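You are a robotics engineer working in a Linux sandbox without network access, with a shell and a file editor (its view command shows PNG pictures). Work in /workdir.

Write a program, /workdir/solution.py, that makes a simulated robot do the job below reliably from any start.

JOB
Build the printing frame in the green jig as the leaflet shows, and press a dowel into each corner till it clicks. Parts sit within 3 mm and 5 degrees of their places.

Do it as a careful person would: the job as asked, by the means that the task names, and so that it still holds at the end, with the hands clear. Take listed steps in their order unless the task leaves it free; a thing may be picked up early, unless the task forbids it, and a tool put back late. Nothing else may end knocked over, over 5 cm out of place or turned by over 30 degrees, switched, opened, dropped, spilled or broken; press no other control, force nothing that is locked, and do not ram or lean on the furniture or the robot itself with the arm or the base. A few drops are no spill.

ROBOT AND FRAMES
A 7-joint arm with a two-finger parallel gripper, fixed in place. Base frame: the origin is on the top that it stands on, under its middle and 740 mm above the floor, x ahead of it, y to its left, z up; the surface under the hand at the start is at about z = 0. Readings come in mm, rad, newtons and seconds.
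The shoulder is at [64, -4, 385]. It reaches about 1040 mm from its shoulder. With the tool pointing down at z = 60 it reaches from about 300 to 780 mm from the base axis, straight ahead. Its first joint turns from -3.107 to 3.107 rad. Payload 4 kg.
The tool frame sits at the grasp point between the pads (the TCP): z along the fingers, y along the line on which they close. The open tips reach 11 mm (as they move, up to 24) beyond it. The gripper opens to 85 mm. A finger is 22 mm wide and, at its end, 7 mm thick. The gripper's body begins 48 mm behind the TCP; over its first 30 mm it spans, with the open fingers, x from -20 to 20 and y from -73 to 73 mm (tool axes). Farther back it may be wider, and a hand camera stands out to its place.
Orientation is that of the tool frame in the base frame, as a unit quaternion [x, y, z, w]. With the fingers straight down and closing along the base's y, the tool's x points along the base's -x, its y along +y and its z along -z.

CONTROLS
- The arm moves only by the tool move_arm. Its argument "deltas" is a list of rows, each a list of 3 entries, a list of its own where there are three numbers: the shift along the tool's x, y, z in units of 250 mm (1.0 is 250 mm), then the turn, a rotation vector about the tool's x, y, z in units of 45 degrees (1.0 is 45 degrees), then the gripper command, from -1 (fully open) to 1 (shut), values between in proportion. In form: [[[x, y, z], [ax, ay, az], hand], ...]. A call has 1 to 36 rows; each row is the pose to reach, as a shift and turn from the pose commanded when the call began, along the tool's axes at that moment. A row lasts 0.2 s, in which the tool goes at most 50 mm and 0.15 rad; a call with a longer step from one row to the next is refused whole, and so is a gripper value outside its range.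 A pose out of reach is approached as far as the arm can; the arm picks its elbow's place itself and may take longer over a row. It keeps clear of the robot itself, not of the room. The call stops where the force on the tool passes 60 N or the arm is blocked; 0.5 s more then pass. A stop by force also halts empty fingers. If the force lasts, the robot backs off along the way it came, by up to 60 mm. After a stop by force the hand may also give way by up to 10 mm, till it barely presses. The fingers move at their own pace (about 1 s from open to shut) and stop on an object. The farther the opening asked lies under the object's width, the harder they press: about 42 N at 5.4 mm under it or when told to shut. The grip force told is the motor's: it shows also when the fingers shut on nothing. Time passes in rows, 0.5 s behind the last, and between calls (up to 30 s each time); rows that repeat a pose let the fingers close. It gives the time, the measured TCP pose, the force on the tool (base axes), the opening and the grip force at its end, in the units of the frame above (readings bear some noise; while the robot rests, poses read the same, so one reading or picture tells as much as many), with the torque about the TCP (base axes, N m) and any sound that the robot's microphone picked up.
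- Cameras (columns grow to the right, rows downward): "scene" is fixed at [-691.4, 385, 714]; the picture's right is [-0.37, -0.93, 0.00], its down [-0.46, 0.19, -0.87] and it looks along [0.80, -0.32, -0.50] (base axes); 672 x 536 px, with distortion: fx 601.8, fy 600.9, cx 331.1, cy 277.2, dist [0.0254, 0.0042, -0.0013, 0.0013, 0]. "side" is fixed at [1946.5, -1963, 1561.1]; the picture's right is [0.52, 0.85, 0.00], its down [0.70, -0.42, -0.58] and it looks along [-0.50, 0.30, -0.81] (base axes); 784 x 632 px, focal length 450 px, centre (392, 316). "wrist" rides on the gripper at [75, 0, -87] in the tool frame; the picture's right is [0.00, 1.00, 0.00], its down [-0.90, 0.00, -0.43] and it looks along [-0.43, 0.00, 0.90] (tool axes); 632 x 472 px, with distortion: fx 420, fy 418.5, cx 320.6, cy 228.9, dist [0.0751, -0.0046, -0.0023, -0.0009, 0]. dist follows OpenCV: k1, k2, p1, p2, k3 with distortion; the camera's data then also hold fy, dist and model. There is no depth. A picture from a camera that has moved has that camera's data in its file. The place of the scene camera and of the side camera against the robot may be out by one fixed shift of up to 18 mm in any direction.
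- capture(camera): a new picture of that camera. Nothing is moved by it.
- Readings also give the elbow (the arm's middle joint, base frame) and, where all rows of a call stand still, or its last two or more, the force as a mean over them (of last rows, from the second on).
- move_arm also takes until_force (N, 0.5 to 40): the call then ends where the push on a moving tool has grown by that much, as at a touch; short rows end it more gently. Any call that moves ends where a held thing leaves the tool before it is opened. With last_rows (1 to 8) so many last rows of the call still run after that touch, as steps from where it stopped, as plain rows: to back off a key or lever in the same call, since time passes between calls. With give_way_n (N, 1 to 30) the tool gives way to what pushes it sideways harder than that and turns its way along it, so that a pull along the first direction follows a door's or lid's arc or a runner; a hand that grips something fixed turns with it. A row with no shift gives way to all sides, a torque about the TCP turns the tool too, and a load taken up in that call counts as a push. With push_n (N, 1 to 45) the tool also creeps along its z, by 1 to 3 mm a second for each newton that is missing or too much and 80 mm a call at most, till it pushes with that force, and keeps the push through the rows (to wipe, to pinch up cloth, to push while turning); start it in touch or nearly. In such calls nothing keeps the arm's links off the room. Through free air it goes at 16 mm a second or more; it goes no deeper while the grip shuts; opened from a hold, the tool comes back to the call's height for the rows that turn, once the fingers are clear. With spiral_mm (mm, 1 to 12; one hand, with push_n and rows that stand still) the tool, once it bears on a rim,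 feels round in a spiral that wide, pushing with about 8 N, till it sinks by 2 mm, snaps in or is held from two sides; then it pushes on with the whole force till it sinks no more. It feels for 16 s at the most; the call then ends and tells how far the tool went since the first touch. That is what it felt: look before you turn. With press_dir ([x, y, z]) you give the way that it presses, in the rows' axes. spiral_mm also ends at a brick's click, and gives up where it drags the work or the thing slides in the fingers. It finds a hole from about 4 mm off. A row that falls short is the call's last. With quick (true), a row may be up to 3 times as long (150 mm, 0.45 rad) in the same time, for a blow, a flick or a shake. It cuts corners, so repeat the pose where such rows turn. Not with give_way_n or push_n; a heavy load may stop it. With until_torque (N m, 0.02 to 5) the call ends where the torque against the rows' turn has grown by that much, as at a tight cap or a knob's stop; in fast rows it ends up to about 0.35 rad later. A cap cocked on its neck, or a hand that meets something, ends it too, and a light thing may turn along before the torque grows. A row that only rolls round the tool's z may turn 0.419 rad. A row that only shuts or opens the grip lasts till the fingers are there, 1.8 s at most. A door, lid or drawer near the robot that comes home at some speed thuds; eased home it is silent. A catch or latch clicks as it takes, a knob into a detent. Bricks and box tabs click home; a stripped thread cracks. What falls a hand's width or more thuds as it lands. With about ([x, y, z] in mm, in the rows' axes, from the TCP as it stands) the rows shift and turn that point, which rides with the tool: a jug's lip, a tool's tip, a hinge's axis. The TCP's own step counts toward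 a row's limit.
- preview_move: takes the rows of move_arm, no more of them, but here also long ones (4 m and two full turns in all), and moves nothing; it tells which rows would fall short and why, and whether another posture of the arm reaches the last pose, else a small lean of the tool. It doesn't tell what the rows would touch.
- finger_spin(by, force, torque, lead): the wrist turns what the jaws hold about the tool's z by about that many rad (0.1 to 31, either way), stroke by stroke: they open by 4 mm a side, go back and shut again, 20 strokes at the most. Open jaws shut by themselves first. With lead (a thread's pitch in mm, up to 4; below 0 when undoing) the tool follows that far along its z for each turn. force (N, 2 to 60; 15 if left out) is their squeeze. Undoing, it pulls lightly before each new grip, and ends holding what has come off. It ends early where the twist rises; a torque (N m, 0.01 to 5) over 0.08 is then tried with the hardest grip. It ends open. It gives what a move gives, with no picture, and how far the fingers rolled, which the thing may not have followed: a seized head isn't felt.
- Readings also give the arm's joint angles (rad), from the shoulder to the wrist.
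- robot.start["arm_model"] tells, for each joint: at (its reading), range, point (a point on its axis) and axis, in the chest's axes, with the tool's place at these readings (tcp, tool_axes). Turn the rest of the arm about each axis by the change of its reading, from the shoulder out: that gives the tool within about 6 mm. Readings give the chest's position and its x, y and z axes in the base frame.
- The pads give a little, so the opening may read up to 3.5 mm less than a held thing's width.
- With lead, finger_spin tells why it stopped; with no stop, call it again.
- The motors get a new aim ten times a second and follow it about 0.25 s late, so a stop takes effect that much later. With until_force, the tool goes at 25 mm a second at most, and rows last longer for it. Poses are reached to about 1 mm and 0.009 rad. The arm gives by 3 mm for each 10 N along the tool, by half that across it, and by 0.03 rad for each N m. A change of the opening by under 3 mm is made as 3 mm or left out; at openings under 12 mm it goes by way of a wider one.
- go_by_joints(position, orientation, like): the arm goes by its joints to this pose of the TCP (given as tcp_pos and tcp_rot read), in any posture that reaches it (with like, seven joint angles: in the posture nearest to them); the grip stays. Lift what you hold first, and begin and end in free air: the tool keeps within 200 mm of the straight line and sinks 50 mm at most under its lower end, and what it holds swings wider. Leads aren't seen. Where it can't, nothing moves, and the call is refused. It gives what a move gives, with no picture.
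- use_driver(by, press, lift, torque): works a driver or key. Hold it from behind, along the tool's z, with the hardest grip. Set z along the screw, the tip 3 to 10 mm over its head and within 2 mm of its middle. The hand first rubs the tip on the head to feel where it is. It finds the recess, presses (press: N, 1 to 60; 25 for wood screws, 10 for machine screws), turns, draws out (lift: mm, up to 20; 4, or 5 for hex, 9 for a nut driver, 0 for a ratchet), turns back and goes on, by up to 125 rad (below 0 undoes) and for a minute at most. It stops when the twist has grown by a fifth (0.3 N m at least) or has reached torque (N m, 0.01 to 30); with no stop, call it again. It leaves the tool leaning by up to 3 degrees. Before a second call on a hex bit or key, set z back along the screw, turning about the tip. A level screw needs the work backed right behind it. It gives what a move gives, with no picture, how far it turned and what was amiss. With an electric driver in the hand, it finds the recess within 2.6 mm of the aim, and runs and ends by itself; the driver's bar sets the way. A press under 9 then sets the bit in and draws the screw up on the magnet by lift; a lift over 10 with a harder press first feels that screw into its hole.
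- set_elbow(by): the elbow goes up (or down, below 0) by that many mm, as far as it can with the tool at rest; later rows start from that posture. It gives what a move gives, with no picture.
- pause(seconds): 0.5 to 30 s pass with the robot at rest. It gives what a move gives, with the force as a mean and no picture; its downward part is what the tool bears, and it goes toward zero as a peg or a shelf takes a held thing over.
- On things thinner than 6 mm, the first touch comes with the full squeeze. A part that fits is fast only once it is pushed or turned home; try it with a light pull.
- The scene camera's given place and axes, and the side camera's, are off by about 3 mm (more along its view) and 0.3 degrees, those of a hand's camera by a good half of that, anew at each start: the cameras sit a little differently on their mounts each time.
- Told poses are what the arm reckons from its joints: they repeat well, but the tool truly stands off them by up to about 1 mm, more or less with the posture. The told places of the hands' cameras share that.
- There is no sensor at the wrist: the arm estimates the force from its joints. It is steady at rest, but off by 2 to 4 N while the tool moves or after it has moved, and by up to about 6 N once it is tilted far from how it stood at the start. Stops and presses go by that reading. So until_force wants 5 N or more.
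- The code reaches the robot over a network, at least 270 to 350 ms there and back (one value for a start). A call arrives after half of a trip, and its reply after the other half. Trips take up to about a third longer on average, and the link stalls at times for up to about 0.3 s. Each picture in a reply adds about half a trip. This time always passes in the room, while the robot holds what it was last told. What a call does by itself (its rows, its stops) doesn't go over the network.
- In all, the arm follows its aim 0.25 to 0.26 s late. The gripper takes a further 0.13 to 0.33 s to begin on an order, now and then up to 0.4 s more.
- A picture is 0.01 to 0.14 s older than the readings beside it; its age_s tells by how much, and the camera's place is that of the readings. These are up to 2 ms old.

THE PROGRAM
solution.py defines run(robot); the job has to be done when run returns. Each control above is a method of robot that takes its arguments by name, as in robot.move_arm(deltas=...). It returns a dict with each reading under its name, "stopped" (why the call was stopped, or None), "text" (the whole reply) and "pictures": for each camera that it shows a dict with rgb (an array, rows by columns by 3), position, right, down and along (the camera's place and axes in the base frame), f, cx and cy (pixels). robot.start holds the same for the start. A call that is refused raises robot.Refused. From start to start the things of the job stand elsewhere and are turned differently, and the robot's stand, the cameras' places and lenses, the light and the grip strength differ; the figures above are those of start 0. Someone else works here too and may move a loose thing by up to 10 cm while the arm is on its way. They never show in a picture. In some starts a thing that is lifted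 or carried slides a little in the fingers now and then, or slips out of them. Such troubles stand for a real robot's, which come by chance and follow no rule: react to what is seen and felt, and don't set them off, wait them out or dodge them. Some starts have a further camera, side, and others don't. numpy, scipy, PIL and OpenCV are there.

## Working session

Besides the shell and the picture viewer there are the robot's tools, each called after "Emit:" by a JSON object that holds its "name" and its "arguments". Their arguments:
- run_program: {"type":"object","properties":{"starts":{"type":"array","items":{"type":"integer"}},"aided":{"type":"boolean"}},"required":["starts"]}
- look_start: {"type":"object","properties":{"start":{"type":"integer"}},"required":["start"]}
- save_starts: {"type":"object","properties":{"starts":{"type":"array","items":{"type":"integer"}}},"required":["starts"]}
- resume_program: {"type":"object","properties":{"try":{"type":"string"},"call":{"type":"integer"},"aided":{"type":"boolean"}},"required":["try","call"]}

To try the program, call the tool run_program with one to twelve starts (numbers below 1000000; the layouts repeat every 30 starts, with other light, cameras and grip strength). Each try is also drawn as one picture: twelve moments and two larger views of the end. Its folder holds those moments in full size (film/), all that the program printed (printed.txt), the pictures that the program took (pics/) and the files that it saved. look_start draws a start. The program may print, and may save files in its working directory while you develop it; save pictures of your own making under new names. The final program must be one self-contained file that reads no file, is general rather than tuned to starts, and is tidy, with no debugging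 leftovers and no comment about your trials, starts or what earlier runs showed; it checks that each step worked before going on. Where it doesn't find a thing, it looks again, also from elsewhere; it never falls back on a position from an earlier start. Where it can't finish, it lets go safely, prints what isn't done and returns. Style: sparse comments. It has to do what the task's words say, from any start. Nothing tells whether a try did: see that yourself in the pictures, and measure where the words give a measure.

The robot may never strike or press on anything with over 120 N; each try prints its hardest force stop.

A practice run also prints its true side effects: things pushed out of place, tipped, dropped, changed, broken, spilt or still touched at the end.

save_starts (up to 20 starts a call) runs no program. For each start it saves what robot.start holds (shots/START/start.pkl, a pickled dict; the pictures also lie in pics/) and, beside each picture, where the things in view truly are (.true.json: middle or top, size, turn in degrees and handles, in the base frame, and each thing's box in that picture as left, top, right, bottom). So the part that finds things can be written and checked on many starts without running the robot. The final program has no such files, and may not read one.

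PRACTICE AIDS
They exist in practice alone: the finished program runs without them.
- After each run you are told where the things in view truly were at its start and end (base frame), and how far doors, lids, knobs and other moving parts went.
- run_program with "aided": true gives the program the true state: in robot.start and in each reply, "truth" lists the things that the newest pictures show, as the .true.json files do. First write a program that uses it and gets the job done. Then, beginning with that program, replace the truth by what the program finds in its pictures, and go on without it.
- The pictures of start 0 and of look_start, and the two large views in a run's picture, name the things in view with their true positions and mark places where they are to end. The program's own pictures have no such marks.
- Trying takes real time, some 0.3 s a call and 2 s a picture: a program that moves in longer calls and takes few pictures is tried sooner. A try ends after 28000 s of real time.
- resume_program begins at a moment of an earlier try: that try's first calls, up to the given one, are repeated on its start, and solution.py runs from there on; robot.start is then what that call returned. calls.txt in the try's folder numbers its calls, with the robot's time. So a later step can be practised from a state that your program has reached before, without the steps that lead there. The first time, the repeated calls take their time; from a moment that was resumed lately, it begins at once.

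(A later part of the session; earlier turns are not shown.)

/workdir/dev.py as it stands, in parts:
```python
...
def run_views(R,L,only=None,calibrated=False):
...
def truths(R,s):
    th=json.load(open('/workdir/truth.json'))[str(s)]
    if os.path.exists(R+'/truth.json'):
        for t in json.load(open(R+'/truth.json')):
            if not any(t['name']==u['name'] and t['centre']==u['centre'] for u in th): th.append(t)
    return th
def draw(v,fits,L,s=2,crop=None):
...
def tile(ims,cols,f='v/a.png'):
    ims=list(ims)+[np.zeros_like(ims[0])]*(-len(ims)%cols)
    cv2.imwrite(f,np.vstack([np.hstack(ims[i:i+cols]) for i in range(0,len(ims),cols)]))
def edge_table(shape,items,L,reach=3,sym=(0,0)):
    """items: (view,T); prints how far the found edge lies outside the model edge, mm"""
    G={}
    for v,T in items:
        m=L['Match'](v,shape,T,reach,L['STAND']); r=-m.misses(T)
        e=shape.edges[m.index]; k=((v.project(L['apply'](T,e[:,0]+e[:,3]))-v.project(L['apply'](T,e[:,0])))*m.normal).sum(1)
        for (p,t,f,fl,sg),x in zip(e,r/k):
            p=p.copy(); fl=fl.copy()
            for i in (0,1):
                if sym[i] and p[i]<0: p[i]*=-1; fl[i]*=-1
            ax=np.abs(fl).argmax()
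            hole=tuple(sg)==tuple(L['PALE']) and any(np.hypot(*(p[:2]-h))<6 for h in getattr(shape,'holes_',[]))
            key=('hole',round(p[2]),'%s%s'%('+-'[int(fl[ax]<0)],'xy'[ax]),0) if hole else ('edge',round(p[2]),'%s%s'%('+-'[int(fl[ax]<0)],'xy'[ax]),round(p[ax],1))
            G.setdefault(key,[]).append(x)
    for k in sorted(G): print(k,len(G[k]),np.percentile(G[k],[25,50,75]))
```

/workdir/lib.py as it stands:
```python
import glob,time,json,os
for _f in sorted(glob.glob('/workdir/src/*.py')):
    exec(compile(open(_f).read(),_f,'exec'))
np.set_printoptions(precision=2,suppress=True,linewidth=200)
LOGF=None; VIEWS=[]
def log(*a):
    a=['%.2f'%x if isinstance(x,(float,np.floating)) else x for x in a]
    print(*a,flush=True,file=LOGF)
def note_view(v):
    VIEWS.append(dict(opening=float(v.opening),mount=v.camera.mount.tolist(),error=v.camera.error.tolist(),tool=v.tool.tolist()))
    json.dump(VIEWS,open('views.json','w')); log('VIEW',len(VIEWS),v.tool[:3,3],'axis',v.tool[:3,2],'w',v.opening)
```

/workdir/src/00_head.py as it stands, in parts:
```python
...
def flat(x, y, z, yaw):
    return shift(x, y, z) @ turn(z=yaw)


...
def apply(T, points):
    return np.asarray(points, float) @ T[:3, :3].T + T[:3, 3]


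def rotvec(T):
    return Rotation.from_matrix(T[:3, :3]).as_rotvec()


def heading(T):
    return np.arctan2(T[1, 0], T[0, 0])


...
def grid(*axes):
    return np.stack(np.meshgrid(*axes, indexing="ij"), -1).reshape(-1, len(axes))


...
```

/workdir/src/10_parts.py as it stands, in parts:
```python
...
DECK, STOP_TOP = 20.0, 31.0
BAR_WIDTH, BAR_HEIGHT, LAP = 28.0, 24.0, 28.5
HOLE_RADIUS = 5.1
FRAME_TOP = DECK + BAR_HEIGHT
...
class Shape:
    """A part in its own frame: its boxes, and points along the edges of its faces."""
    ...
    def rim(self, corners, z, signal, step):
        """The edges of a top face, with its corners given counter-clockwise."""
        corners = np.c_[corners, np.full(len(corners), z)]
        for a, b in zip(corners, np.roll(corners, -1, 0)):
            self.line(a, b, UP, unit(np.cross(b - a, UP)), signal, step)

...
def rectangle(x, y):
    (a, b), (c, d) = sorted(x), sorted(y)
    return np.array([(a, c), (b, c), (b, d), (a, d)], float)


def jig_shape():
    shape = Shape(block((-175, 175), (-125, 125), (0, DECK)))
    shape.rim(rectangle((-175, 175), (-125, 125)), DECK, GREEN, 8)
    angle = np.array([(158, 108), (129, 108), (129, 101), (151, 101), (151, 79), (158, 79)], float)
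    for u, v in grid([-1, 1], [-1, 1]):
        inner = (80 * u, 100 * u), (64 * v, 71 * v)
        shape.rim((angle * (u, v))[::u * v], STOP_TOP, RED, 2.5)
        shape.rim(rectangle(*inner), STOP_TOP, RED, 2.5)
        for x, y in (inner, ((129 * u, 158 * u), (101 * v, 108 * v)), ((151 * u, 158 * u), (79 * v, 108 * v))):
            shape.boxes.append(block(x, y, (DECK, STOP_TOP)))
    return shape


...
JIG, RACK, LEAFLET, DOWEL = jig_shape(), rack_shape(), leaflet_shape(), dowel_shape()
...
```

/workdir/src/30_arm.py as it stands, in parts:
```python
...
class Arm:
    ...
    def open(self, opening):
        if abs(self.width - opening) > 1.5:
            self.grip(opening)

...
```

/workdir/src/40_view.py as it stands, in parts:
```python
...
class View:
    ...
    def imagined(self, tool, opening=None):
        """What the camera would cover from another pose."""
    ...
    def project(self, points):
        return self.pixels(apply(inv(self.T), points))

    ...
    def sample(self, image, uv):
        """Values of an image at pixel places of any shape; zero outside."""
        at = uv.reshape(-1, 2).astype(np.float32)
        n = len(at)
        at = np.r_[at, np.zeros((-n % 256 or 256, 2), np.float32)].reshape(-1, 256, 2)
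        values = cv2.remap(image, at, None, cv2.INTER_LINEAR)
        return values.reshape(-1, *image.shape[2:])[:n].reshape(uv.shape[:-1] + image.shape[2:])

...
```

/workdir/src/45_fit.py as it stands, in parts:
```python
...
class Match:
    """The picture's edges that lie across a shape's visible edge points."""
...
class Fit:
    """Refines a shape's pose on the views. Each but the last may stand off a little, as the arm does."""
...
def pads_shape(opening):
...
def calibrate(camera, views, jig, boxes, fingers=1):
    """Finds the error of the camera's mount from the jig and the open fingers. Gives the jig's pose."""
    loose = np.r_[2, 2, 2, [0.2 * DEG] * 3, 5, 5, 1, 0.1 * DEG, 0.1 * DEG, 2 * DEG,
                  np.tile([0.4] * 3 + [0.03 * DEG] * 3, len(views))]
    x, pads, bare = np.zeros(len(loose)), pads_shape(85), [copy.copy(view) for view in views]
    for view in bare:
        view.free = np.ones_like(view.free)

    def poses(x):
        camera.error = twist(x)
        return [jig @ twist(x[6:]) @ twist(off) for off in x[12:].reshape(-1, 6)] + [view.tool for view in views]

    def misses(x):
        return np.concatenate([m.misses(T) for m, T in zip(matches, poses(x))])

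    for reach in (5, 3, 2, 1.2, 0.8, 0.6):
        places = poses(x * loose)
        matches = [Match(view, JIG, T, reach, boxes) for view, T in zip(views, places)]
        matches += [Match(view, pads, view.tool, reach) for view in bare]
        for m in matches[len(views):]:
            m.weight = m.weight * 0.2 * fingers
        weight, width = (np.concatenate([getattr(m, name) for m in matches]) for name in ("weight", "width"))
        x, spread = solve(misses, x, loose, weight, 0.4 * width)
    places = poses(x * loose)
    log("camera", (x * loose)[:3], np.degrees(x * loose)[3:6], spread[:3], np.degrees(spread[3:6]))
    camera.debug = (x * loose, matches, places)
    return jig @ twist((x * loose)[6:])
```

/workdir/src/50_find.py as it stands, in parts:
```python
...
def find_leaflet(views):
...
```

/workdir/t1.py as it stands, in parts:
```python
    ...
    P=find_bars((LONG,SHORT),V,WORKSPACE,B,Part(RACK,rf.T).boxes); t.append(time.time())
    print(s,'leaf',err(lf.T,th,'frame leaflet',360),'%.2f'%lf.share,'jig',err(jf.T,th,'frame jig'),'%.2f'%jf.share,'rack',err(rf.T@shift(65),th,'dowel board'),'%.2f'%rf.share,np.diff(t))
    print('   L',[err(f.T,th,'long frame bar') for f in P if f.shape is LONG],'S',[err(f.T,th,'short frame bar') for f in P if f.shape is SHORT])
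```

View /workdir/v/a.png

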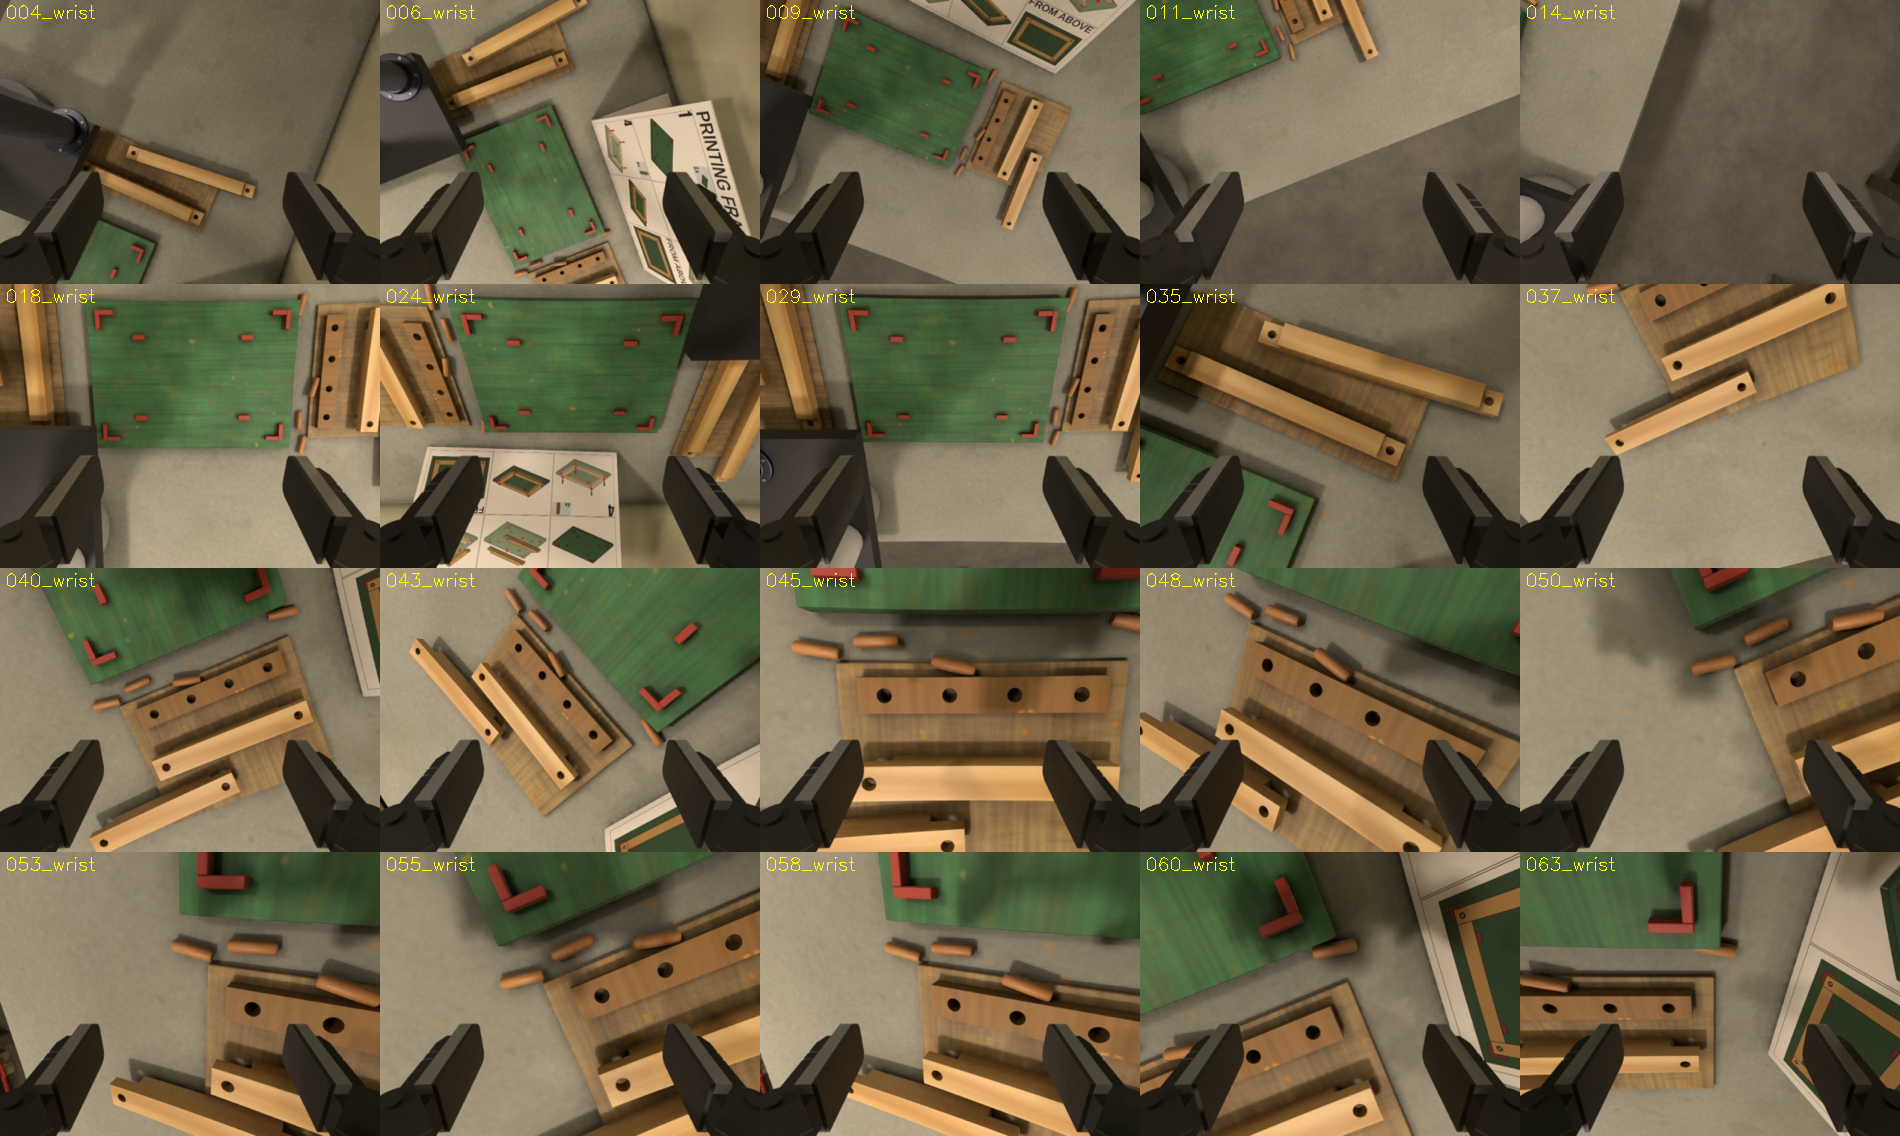

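```bash
cd /workdir; cat > t2.py <<'E'
exec(open('lib.py').read()); exec(open('dev.py').read()); log=lambda *a:None
it=[];pi=[];li=[];lb=[];sb=[]
LONG.holes_=[(136,0)];SHORT.holes_=[(86,0)]
for s in (0,1,6,7,12,18):
    R=f'runs/010_start{s}'; cam,V=run_views(R,globals()); th=truths(R,s)
    j=[t for t in th if t['name']=='frame jig'][0]; T=flat(*j['centre'][:2],0,j['yaw']*DEG)
    U=[v for v in V if Match(v,JIG,T,3,STAND).index.size>60]
    out=[]
    for fg in (0,1):
        J=calibrate(cam,U,T,STAND,fg); x,M,P=cam.debug
        print(s,fg,len(U),x[:3],np.degrees(x[3:6]),'jig',J[:3,3]-T[:3,3],np.degrees(rotvec(inv(T)@J)),'off',x[12:].reshape(-1,6)[:,:3].std(0))
        if fg==0:
            c2=copy.copy(cam)
            for v in U[-8:]:
                w=copy.copy(v); w.camera=c2; w.free=np.ones_like(v.free); pi.append((w,w.tool))
    it+=[(v,p) for v,p in zip(U,P) if v.eye[2]<400]
    l=find_leaflet(V[:9]); li+=[(v,p) for v,p in zip(V[:9],l.poses)]; print('   leaflet',l.T[:3,3],np.degrees(np.arccos(l.T[2,2])),l.share)
    for sh,n,i,o in ((LONG,'long frame bar',9,lb),(SHORT,'short frame bar',10,sb)):
        for t in th:
            if t['name']==n and t['tilt']==0:
                f=Fit(sh,flat(*t['centre'],t['yaw']*DEG),[V[i]],(3,3,2,.3,.3,2),STAND); o.append((V[i],f.T)); print('    ',n,f.T[:3,3]-t['centre'],'%.2f'%f.share,end='')
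    print()
print('jig');edge_table(JIG,it,globals(),2.5,(1,1)); print('pads');edge_table(pads_shape(85),pi,globals(),2,(0,1)); print('leaf');edge_table(LEAFLET,li,globals(),15,(1,0))
print('long');edge_table(LONG,lb,globals(),2,(1,1));print('short');edge_table(SHORT,sb,globals(),2,(1,1))
E
python3 t2.py | sed 's/np.float64//'
```

```text
0 0 11 [0.5  0.32 0.28] [ 0.04  0.11 -0.1 ] jig [-0.12 -0.52  0.1 ] [-0.11 -0.04  0.28] off [0.27 0.21 0.26]
0 1 11 [-0.01  0.23  1.65] [ 0.06  0.15 -0.11] jig [-0.14 -0.58 -1.15] [-0.09 -0.02  0.31] off [0.22 0.28 0.41]
   leaflet [331.64 501.68 144.4 ] 56.00447756592664 0.7676056338028169
     long frame bar [ 0.28 -2.09  4.57] 0.97     long frame bar [-0.73 -0.68  1.69] 0.97     short frame bar [ 0.62 -0.17 -0.02] 0.98     short frame bar [ 0.27 -0.71 -0.25] 1.00
1 0 10 [-1.86 -1.07 -2.56] [ 0.13  0.25 -0.23] jig [ 0.89  0.79 -1.46] [-0.07 -0.08  0.21] off [0.28 0.35 0.23]
1 1 10 [-2.02 -0.69 -2.  ] [ 0.16  0.26 -0.14] jig [ 0.8   0.85 -1.92] [-0.06 -0.08  0.13] off [0.24 0.5  0.24]
   leaflet [657.66 163.32 144.84] 56.826431412744654 0.7596153846153846
     long frame bar [-0.11  0.94 -1.16] 0.98     long frame bar [-0.04  0.46 -1.44] 1.00     short frame bar [ 0.88  0.97 -1.12] 1.00     short frame bar [ 1.21  0.93 -1.45] 1.00
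6 0 19 [ 0.68 -1.66  0.79] [-0.18 -0.06  0.2 ] jig [-0.22  0.67 -0.29] [0.05 0.02 0.04] off [0.27 0.23 0.5 ]
6 1 19 [ 0.34 -1.29  1.23] [-0.15 -0.05  0.16] jig [-0.5   0.54 -0.56] [0.06 0.03 0.07] off [0.44 0.26 0.56]
   leaflet [380.79 579.2  143.23] 54.92247859238659 0.7563451776649747
     long frame bar [-0.49 -0.08 -0.21] 0.99     long frame bar [-0.82  0.58 -0.57] 0.92     short frame bar [-0.69  0.54  0.26] 0.79     short frame bar [-1.01  1.12  0.07] 0.99
7 0 16 [ 0.83 -1.85 -4.12] [-0.05  0.07  0.13] jig [-0.18 -0.05 -0.18] [0.03 0.04 0.23] off [0.32 0.33 0.33]
7 1 16 [ 1.08 -1.32 -2.5 ] [0.02 0.04 0.09] jig [-0.25 -0.2  -1.5 ] [0.   0.05 0.26] off [0.44 0.45 0.39]
   leaflet [-93.66 661.08 140.22] 54.713195316492055 0.8352941176470589
     long frame bar [ 0.49 -0.14 -0.88] 1.00     long frame bar [ 0.55 -0.19 -1.3 ] 0.99     short frame bar [-0.83  0.26 -0.82] 1.00
12 0 16 [1.77 1.73 2.4 ] [ 0.   -0.14 -0.09] jig [ 0.81 -0.45 -0.43] [-0.03 -0.02 -0.02] off [0.36 0.21 0.32]
12 1 16 [1.21 1.98 3.21] [ 0.03 -0.08  0.03] jig [ 0.65 -0.26 -1.24] [-0.05 -0.05 -0.13] off [0.57 0.32 0.38]
   leaflet [357.   521.64 139.78] 54.39086295388537 0.6701570680628273
     long frame bar [ 0.79 -0.68  0.15] 1.00     long frame bar [ 4.83 -8.2  19.03] 0.73     short frame bar [ 1.13 -0.49 -0.13] 1.00     short frame bar [ 0.89 -0.6  -0.32] 1.00
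18 0 16 [-0.25  0.81  1.38] [-0.04  0.16 -0.12] jig [ 0.18 -0.25 -0.83] [ 0.05 -0.08 -0.  ] off [0.21 0.23 0.37]
18 1 16 [-0.19  1.07  1.76] [-0.02  0.17 -0.07] jig [ 0.37 -0.16 -1.16] [ 0.05 -0.08 -0.05] off [0.2  0.31 0.37]
   leaflet [387.96 573.13 141.58] 55.00420151833261 0.6945812807881774
     long frame bar [-0.37  0.15 -0.2 ] 0.99     long frame bar [0.12 0.12 0.35] 0.94     short frame bar [ 0.76  0.58 -0.06] 1.00     short frame bar [ 0.62 -0.12 -0.44] 0.99
jig
('edge', 20, '+x', (175.0)) 1079 [-0.    0.11  0.29]
('edge', 20, '+y', (125.0)) 1160 [-0.01  0.11  0.22]
('edge', 31, '+x', (100.0)) 162 [-0.02  0.84  1.64]
('edge', 31, '+x', (158.0)) 749 [-0.19 -0.08  0.  ]
('edge', 31, '+y', (71.0)) 446 [-0.31  0.08  0.79]
('edge', 31, '+y', (108.0)) 739 [-0.27 -0.17 -0.08]
('edge', 31, '-x', (80.0)) 156 [-1.86 -0.99  0.04]
('edge', 31, '-x', (129.0)) 189 [-0.06  0.02  0.12]
('edge', 31, '-x', (151.0)) 608 [-0.05  0.03  0.12]
('edge', 31, '-y', (64.0)) 423 [-0.03  0.62  1.08]
('edge', 31, '-y', (79.0)) 192 [-0.05  0.05  0.16]
('edge', 31, '-y', (101.0)) 597 [-0.04  0.04  0.17]
padsTraceback (most recent call last):
  File "/workdir/t2.py", line 23, in <module>
    print('jig');edge_table(JIG,it,globals(),2.5,(1,1)); print('pads');edge_table(pads_shape(85),pi,globals(),2,(0,1)); print('leaf');edge_table(LEAFLET,li,globals(),15,(1,0))
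                                                                       ~~~~~~~~~~^^^^^^^^^^^^^^^^^^^^^^^^^^^^^^^^^^^^^
  File "<string>", line 77, in edge_table
IndexError: string index out of range
```

```bash
cd /workdir; sed -i "s/'xy'\[ax\]/'xyz'[ax]/g" dev.py; sed -i "s/^print('jig');edge_table(JIG,it,globals(),2.5,(1,1));/INN=Shape(*JIG.boxes); k=(abs(JIG.edges[:,0,0])<110)\&(JIG.edges[:,0,2]>25); INN.edges=JIG.edges[k]; INN.outline=JIG.outline[k]\nprint('jig');edge_table(INN,it,globals(),4,(0,0));/" t2.py; python3 t2.py | sed 's/np.float64//' | sed -n '/^jig/,$p'
```

```text
jig
('edge', 31, '+x', (-80.0)) 56 [-1.52  0.04  1.61]
('edge', 31, '+x', (100.0)) 121 [0.53 1.06 1.82]
('edge', 31, '+y', (-64.0)) 204 [0.03 0.67 0.98]
('edge', 31, '+y', (71.0)) 253 [-0.45  0.07  0.51]
('edge', 31, '-x', (-100.0)) 45 [-1.38  0.3   0.97]
('edge', 31, '-x', (80.0)) 111 [-2.05 -1.25 -0.74]
('edge', 31, '-y', (-71.0)) 195 [-0.16  0.11  1.02]
('edge', 31, '-y', (64.0)) 243 [-0.    0.7   1.47]
pads
('edge', -21, '-x', (-11.0)) 95 [-1.15 -0.53  0.03]
('edge', -20, '-x', (-11.0)) 96 [-1.19 -0.49  0.05]
('edge', -18, '-x', (-11.0)) 96 [-1.19 -0.52  0.01]
('edge', -17, '-x', (-11.0)) 96 [-1.2  -0.48 -0.  ]
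('edge', -15, '-x', (-11.0)) 96 [-1.11 -0.42  0.06]
('edge', -14, '-x', (-11.0)) 96 [-1.11 -0.39  0.05]
('edge', -12, '-x', (-11.0)) 96 [-1.16 -0.49  0.02]
('edge', -11, '-x', (-11.0)) 95 [-1.2  -0.52  0.03]
('edge', -9, '-x', (-11.0)) 94 [-1.2  -0.54  0.03]
('edge', -8, '-x', (-11.0)) 94 [-1.17 -0.5   0.03]
('edge', -6, '-x', (-11.0)) 94 [-1.18 -0.52  0.  ]
('edge', -5, '-x', (-11.0)) 95 [-1.2  -0.55  0.01]
('edge', -3, '-x', (-11.0)) 93 [-1.21 -0.48  0.08]
('edge', -2, '-x', (-11.0)) 93 [-1.2  -0.58  0.03]
('edge', 0, '-x', (-11.0)) 94 [-1.22 -0.55  0.02]
('edge', 1, '-x', (-11.0)) 94 [-1.22 -0.55  0.03]
('edge', 3, '+y', (49.5)) 59 [-0.32  0.06  0.16]
('edge', 3, '-x', (-11.0)) 94 [-1.2  -0.44  0.07]
('edge', 4, '+y', (49.5)) 59 [-0.32  0.05  0.15]
('edge', 4, '-x', (-11.0)) 95 [-1.21 -0.51  0.04]
('edge', 5, '+y', (49.5)) 59 [-0.32  0.07  0.16]
('edge', 6, '+y', (49.5)) 58 [-0.32  0.05  0.13]
('edge', 6, '-x', (-11.0)) 95 [-1.22 -0.52  0.04]
('edge', 7, '+y', (49.5)) 60 [-0.39 -0.05  0.09]
('edge', 7, '-x', (-11.0)) 95 [-1.28 -0.75 -0.  ]
('edge', 8, '+y', (49.5)) 58 [-0.58 -0.22 -0.03]
('edge', 9, '+y', (49.5)) 50 [-1.34 -0.85 -0.37]
('edge', 11, '+z', (11.0)) 1571 [-1.7  -0.58 -0.1 ]
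leaf
('edge', 0, '+x', (210.0)) 492 [-0.28  0.65  2.29]
('edge', 0, '-y', (-164.0)) 884 [-0.09  0.05  0.19]
long
('edge', 0, '+x', (150.0)) 143 [-0.14 -0.07 -0.03]
('edge', 0, '+y', (14.0)) 263 [-0.06  0.01  0.09]
('edge', 12, '+x', (121.5)) 152 [-0.1  -0.02  0.06]
('edge', 12, '+y', (14.0)) 1622 [-0.03  0.02  0.09]
('hole', 0, '+x', 0) 90 [-0.12 -0.04  0.04]
('hole', 0, '-x', 0) 90 [-0.25 -0.18 -0.08]
('hole', 0, '-y', 0) 184 [-0.18 -0.07  0.04]
short
('edge', 12, '+x', (100.0)) 165 [-0.14 -0.1  -0.05]
('edge', 12, '+y', (14.0)) 1242 [-0.01  0.05  0.12]
('hole', 12, '+x', 0) 110 [-0.06 -0.    0.04]
('hole', 12, '-x', 0) 110 [-0.12 -0.05 -0.01]
('hole', 12, '-y', 0) 220 [-0.07  0.02  0.1 ]
```

```bash
cd /workdir; cat > t3.py <<'E'
exec(open('lib.py').read()); exec(open('dev.py').read()); log=lambda *a:None
ims=[]
for s in (0,1,6,7,12,18):
    R=f'runs/010_start{s}'; cam,V=run_views(R,globals(),range(9),True); th=truths(R,s)
    j=[t for t in th if t['name']=='frame jig'][0]; T=flat(*j['centre'][:2],0,j['yaw']*DEG)
    v=V[6]; f=Fit(JIG,T,[v],(3,3,1,.1,.1,1),STAND)
    for u,w in grid([-1,1],[-1,1]):
        P=grid(np.arange(-20,20,.125)+90*u,np.arange(-12,12,.125)+67.5*w,[31]).reshape(320,192,3).transpose(1,0,2)
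        im=np.ascontiguousarray(np.clip(v.sample(v.rgb,v.project(apply(f.T,P)))*1.5,0,255).astype(np.uint8)[...,::-1])
        cv2.rectangle(im,(80,96-28),(240,96+28),(255,255,0),1); ims.append(im)
tile(ims,4)
E
python3 t3.py
```

```text
(no output)
```

View /workdir/v/a.png

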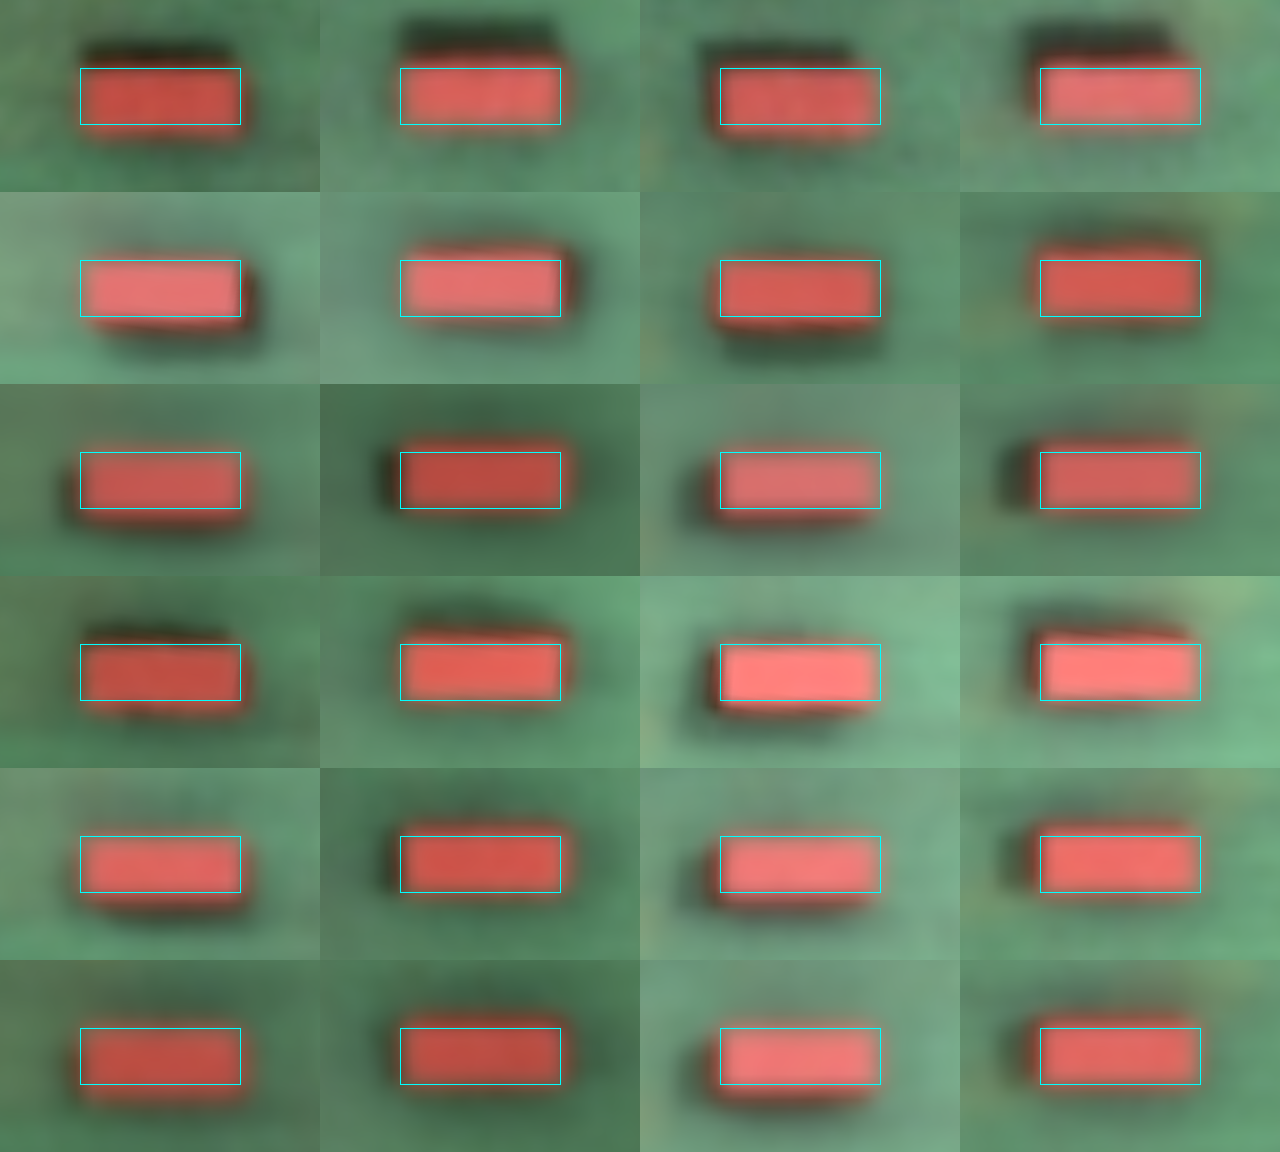

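```bash
cd /workdir; cat > t3.py <<'E'
exec(open('lib.py').read()); exec(open('dev.py').read()); log=lambda *a:None
it=[]
OUT=Shape(*JIG.boxes); k=~((abs(JIG.edges[:,0,0])<110)&(JIG.edges[:,0,2]>25)); OUT.edges=JIG.edges[k]; OUT.outline=JIG.outline[k]; OUT.worth=JIG.worth[k]
for s in (0,1,6,7,12,18):
    R=f'runs/010_start{s}'; cam,V=run_views(R,globals(),range(13),True); th=truths(R,s)
    j=[t for t in th if t['name']=='frame jig'][0]; T=flat(*j['centre'][:2],0,j['yaw']*DEG)
    for v in V[6:9]:
        f=Fit(OUT,T,[v],(3,3,1,.1,.1,1),STAND); it.append((v,f.T))
for z in (25,26,27,28):
    I=Shape()
    for u,w in grid([-1,1],[-1,1]): I.rim(rectangle((80*u,100*u),(63*w,71*w)),z,RED,2.5)
    edge_table(I,it,globals(),2.5,(1,1))
for z in (30,31,32):
    I=Shape();angle = np.array([(158, 108), (129, 108), (129, 101), (151, 101), (151, 79), (158, 79)], float)
    for u,w in grid([-1,1],[-1,1]): I.rim((angle * (u, w))[::u * w],z,RED,2.5)
    edge_table(I,it,globals(),2.5,(1,1))
E
python3 t3.py | sed 's/np.float64//'
```

```text
('edge', 25, '+x', (100.0)) 191 [0.68 0.92 1.05]
('edge', 25, '+y', (71.0)) 559 [0.66 0.96 1.39]
('edge', 25, '-x', (80.0)) 205 [-1.07 -0.92 -0.08]
('edge', 25, '-y', (63.0)) 576 [-1.54 -1.07 -0.65]
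('edge', 26, '+x', (100.0)) 207 [0.51 0.7  0.85]
('edge', 26, '+y', (71.0)) 576 [0.53 0.82 1.17]
('edge', 26, '-x', (80.0)) 216 [-0.98 -0.77 -0.46]
('edge', 26, '-y', (63.0)) 576 [-1.25 -0.92 -0.53]
('edge', 27, '+x', (100.0)) 216 [0.31 0.48 0.63]
('edge', 27, '+y', (71.0)) 576 [0.42 0.64 0.86]
('edge', 27, '-x', (80.0)) 216 [-0.81 -0.58 -0.29]
('edge', 27, '-y', (63.0)) 576 [-0.99 -0.75 -0.44]
('edge', 28, '+x', (100.0)) 216 [0.08 0.24 0.4 ]
('edge', 28, '+y', (71.0)) 576 [0.32 0.46 0.59]
('edge', 28, '-x', (80.0)) 216 [-0.59 -0.4  -0.1 ]
('edge', 28, '-y', (63.0)) 576 [-0.75 -0.61 -0.42]
('edge', 30, '+x', (158.0)) 773 [0.07 0.24 0.39]
('edge', 30, '+y', (108.0)) 791 [-0.13  0.01  0.16]
('edge', 30, '-x', (129.0)) 215 [-0.42 -0.21  0.07]
('edge', 30, '-x', (151.0)) 646 [-0.47 -0.33  0.04]
('edge', 30, '-y', (79.0)) 208 [-0.26 -0.04  0.15]
('edge', 30, '-y', (101.0)) 648 [-0.25 -0.12  0.09]
('edge', 31, '+x', (158.0)) 774 [-0.26 -0.12 -0.03]
('edge', 31, '+y', (108.0)) 791 [-0.34 -0.24 -0.13]
('edge', 31, '-x', (129.0)) 215 [-0.06  0.07  0.21]
('edge', 31, '-x', (151.0)) 644 [-0.04  0.06  0.2 ]
('edge', 31, '-y', (79.0)) 208 [-0.01  0.1   0.25]
('edge', 31, '-y', (101.0)) 645 [0.04 0.13 0.26]
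('edge', 32, '+x', (158.0)) 774 [-0.71 -0.52 -0.38]
('edge', 32, '+y', (108.0)) 791 [-0.69 -0.53 -0.37]
('edge', 32, '-x', (129.0)) 214 [0.12 0.38 0.67]
('edge', 32, '-x', (151.0)) 645 [0.22 0.39 0.72]
('edge', 32, '-y', (79.0)) 208 [0.05 0.31 0.57]
('edge', 32, '-y', (101.0)) 644 [0.2  0.37 0.62]
```

```bash
cd /workdir; python3 - <<'E'
s=open('/workdir/src/10_parts.py').read()
s=s.replace("[(158, 108), (129, 108), (129, 101), (151, 101), (151, 79), (158, 79)], float)","[(158, 108), (129, 108), (129, 101), (151, 101), (151, 79), (158, 79)]) - 0.2")
s=s.replace("(64 * v, 71 * v)","(63.2 * v, 71.2 * v)").replace("shape.rim(rectangle(*inner), STOP_TOP,","shape.rim(rectangle(*inner), 29,").replace("HOLE_RADIUS = 5.1","HOLE_RADIUS = 5.15")
open('/workdir/src/10_parts.py','w').write(s)
s=open('/workdir/src/45_fit.py').read()
s=s.replace("5, 5, 1, 0.1 * DEG, 0.1 * DEG","5, 5, 0.4, 0.05 * DEG, 0.05 * DEG")
open('/workdir/src/45_fit.py','w').write(s)
E
cat > t3.py <<'E'
exec(open('lib.py').read()); exec(open('dev.py').read()); log=lambda *a:None
ims=[]
for s in (0,1,6,7,12,18):
    R=f'runs/010_start{s}'; cam,V=run_views(R,globals()); th=truths(R,s)
    j=[t for t in th if t['name']=='frame jig'][0]; T=flat(*j['centre'][:2],0,j['yaw']*DEG)
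    U=[v for v in V if Match(v,JIG,T,3,STAND).index.size>60]
    J=calibrate(cam,U,T,STAND,0); x,M,P=cam.debug
    W=[]
    for v in V[1:]:
        w=v.imagined(np.eye(4)); w.free=np.ones_like(v.free); w.balanced=v.rgb; W.append(w)
    F=[Fit(pads_shape(85),np.eye(4),[w],(2,2,2,.01,.01,.5),reaches=(2,1,.6,.4)) for w in W]
    print(s,x[:3],np.degrees(x[3:6]),'pads',np.median([f.T[:3,3] for f in F],0),np.std([f.T[:3,3] for f in F],0),np.median([heading(f.T)/DEG for f in F]).round(2),np.median([f.share for f in F]).round(2))
    for k in (6,12):
        im=draw(W[k],[(pads_shape(85),F[k])],globals(),2); ims.append(im[540:940,150:450])
tile(ims,6)
E
python3 t3.py
```

```text
0 [0.12 0.21 0.75] [ 0.03  0.13 -0.1 ] pads [ 0.38  0.08 -0.85] [0.11 0.01 0.03] 0.03 0.71
1 [-1.72 -0.42 -2.93] [ 0.18  0.24 -0.21] pads [ 0.19  0.21 -0.94] [0.02 0.08 0.19] -0.28 0.72
6 [ 0.57 -1.64  0.82] [-0.2  -0.05  0.22] pads [ 0.44  0.25 -0.28] [0.02 0.05 0.12] 0.14 0.71
7 [ 0.77 -1.5  -3.64] [-0.01  0.08  0.12] pads [ 0.62 -0.22 -0.99] [0.01 0.01 0.01] 0.12 0.77
12 [1.54 1.9  2.43] [ 0.01 -0.12 -0.07] pads [ 0.39  0.25 -0.69] [0.02 0.02 0.03] -0.25 0.71
18 [-0.22  0.81  1.15] [-0.05  0.14 -0.11] pads [ 0.46 -0.1  -0.48] [0.11 0.02 0.04] -0.14 0.71
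```

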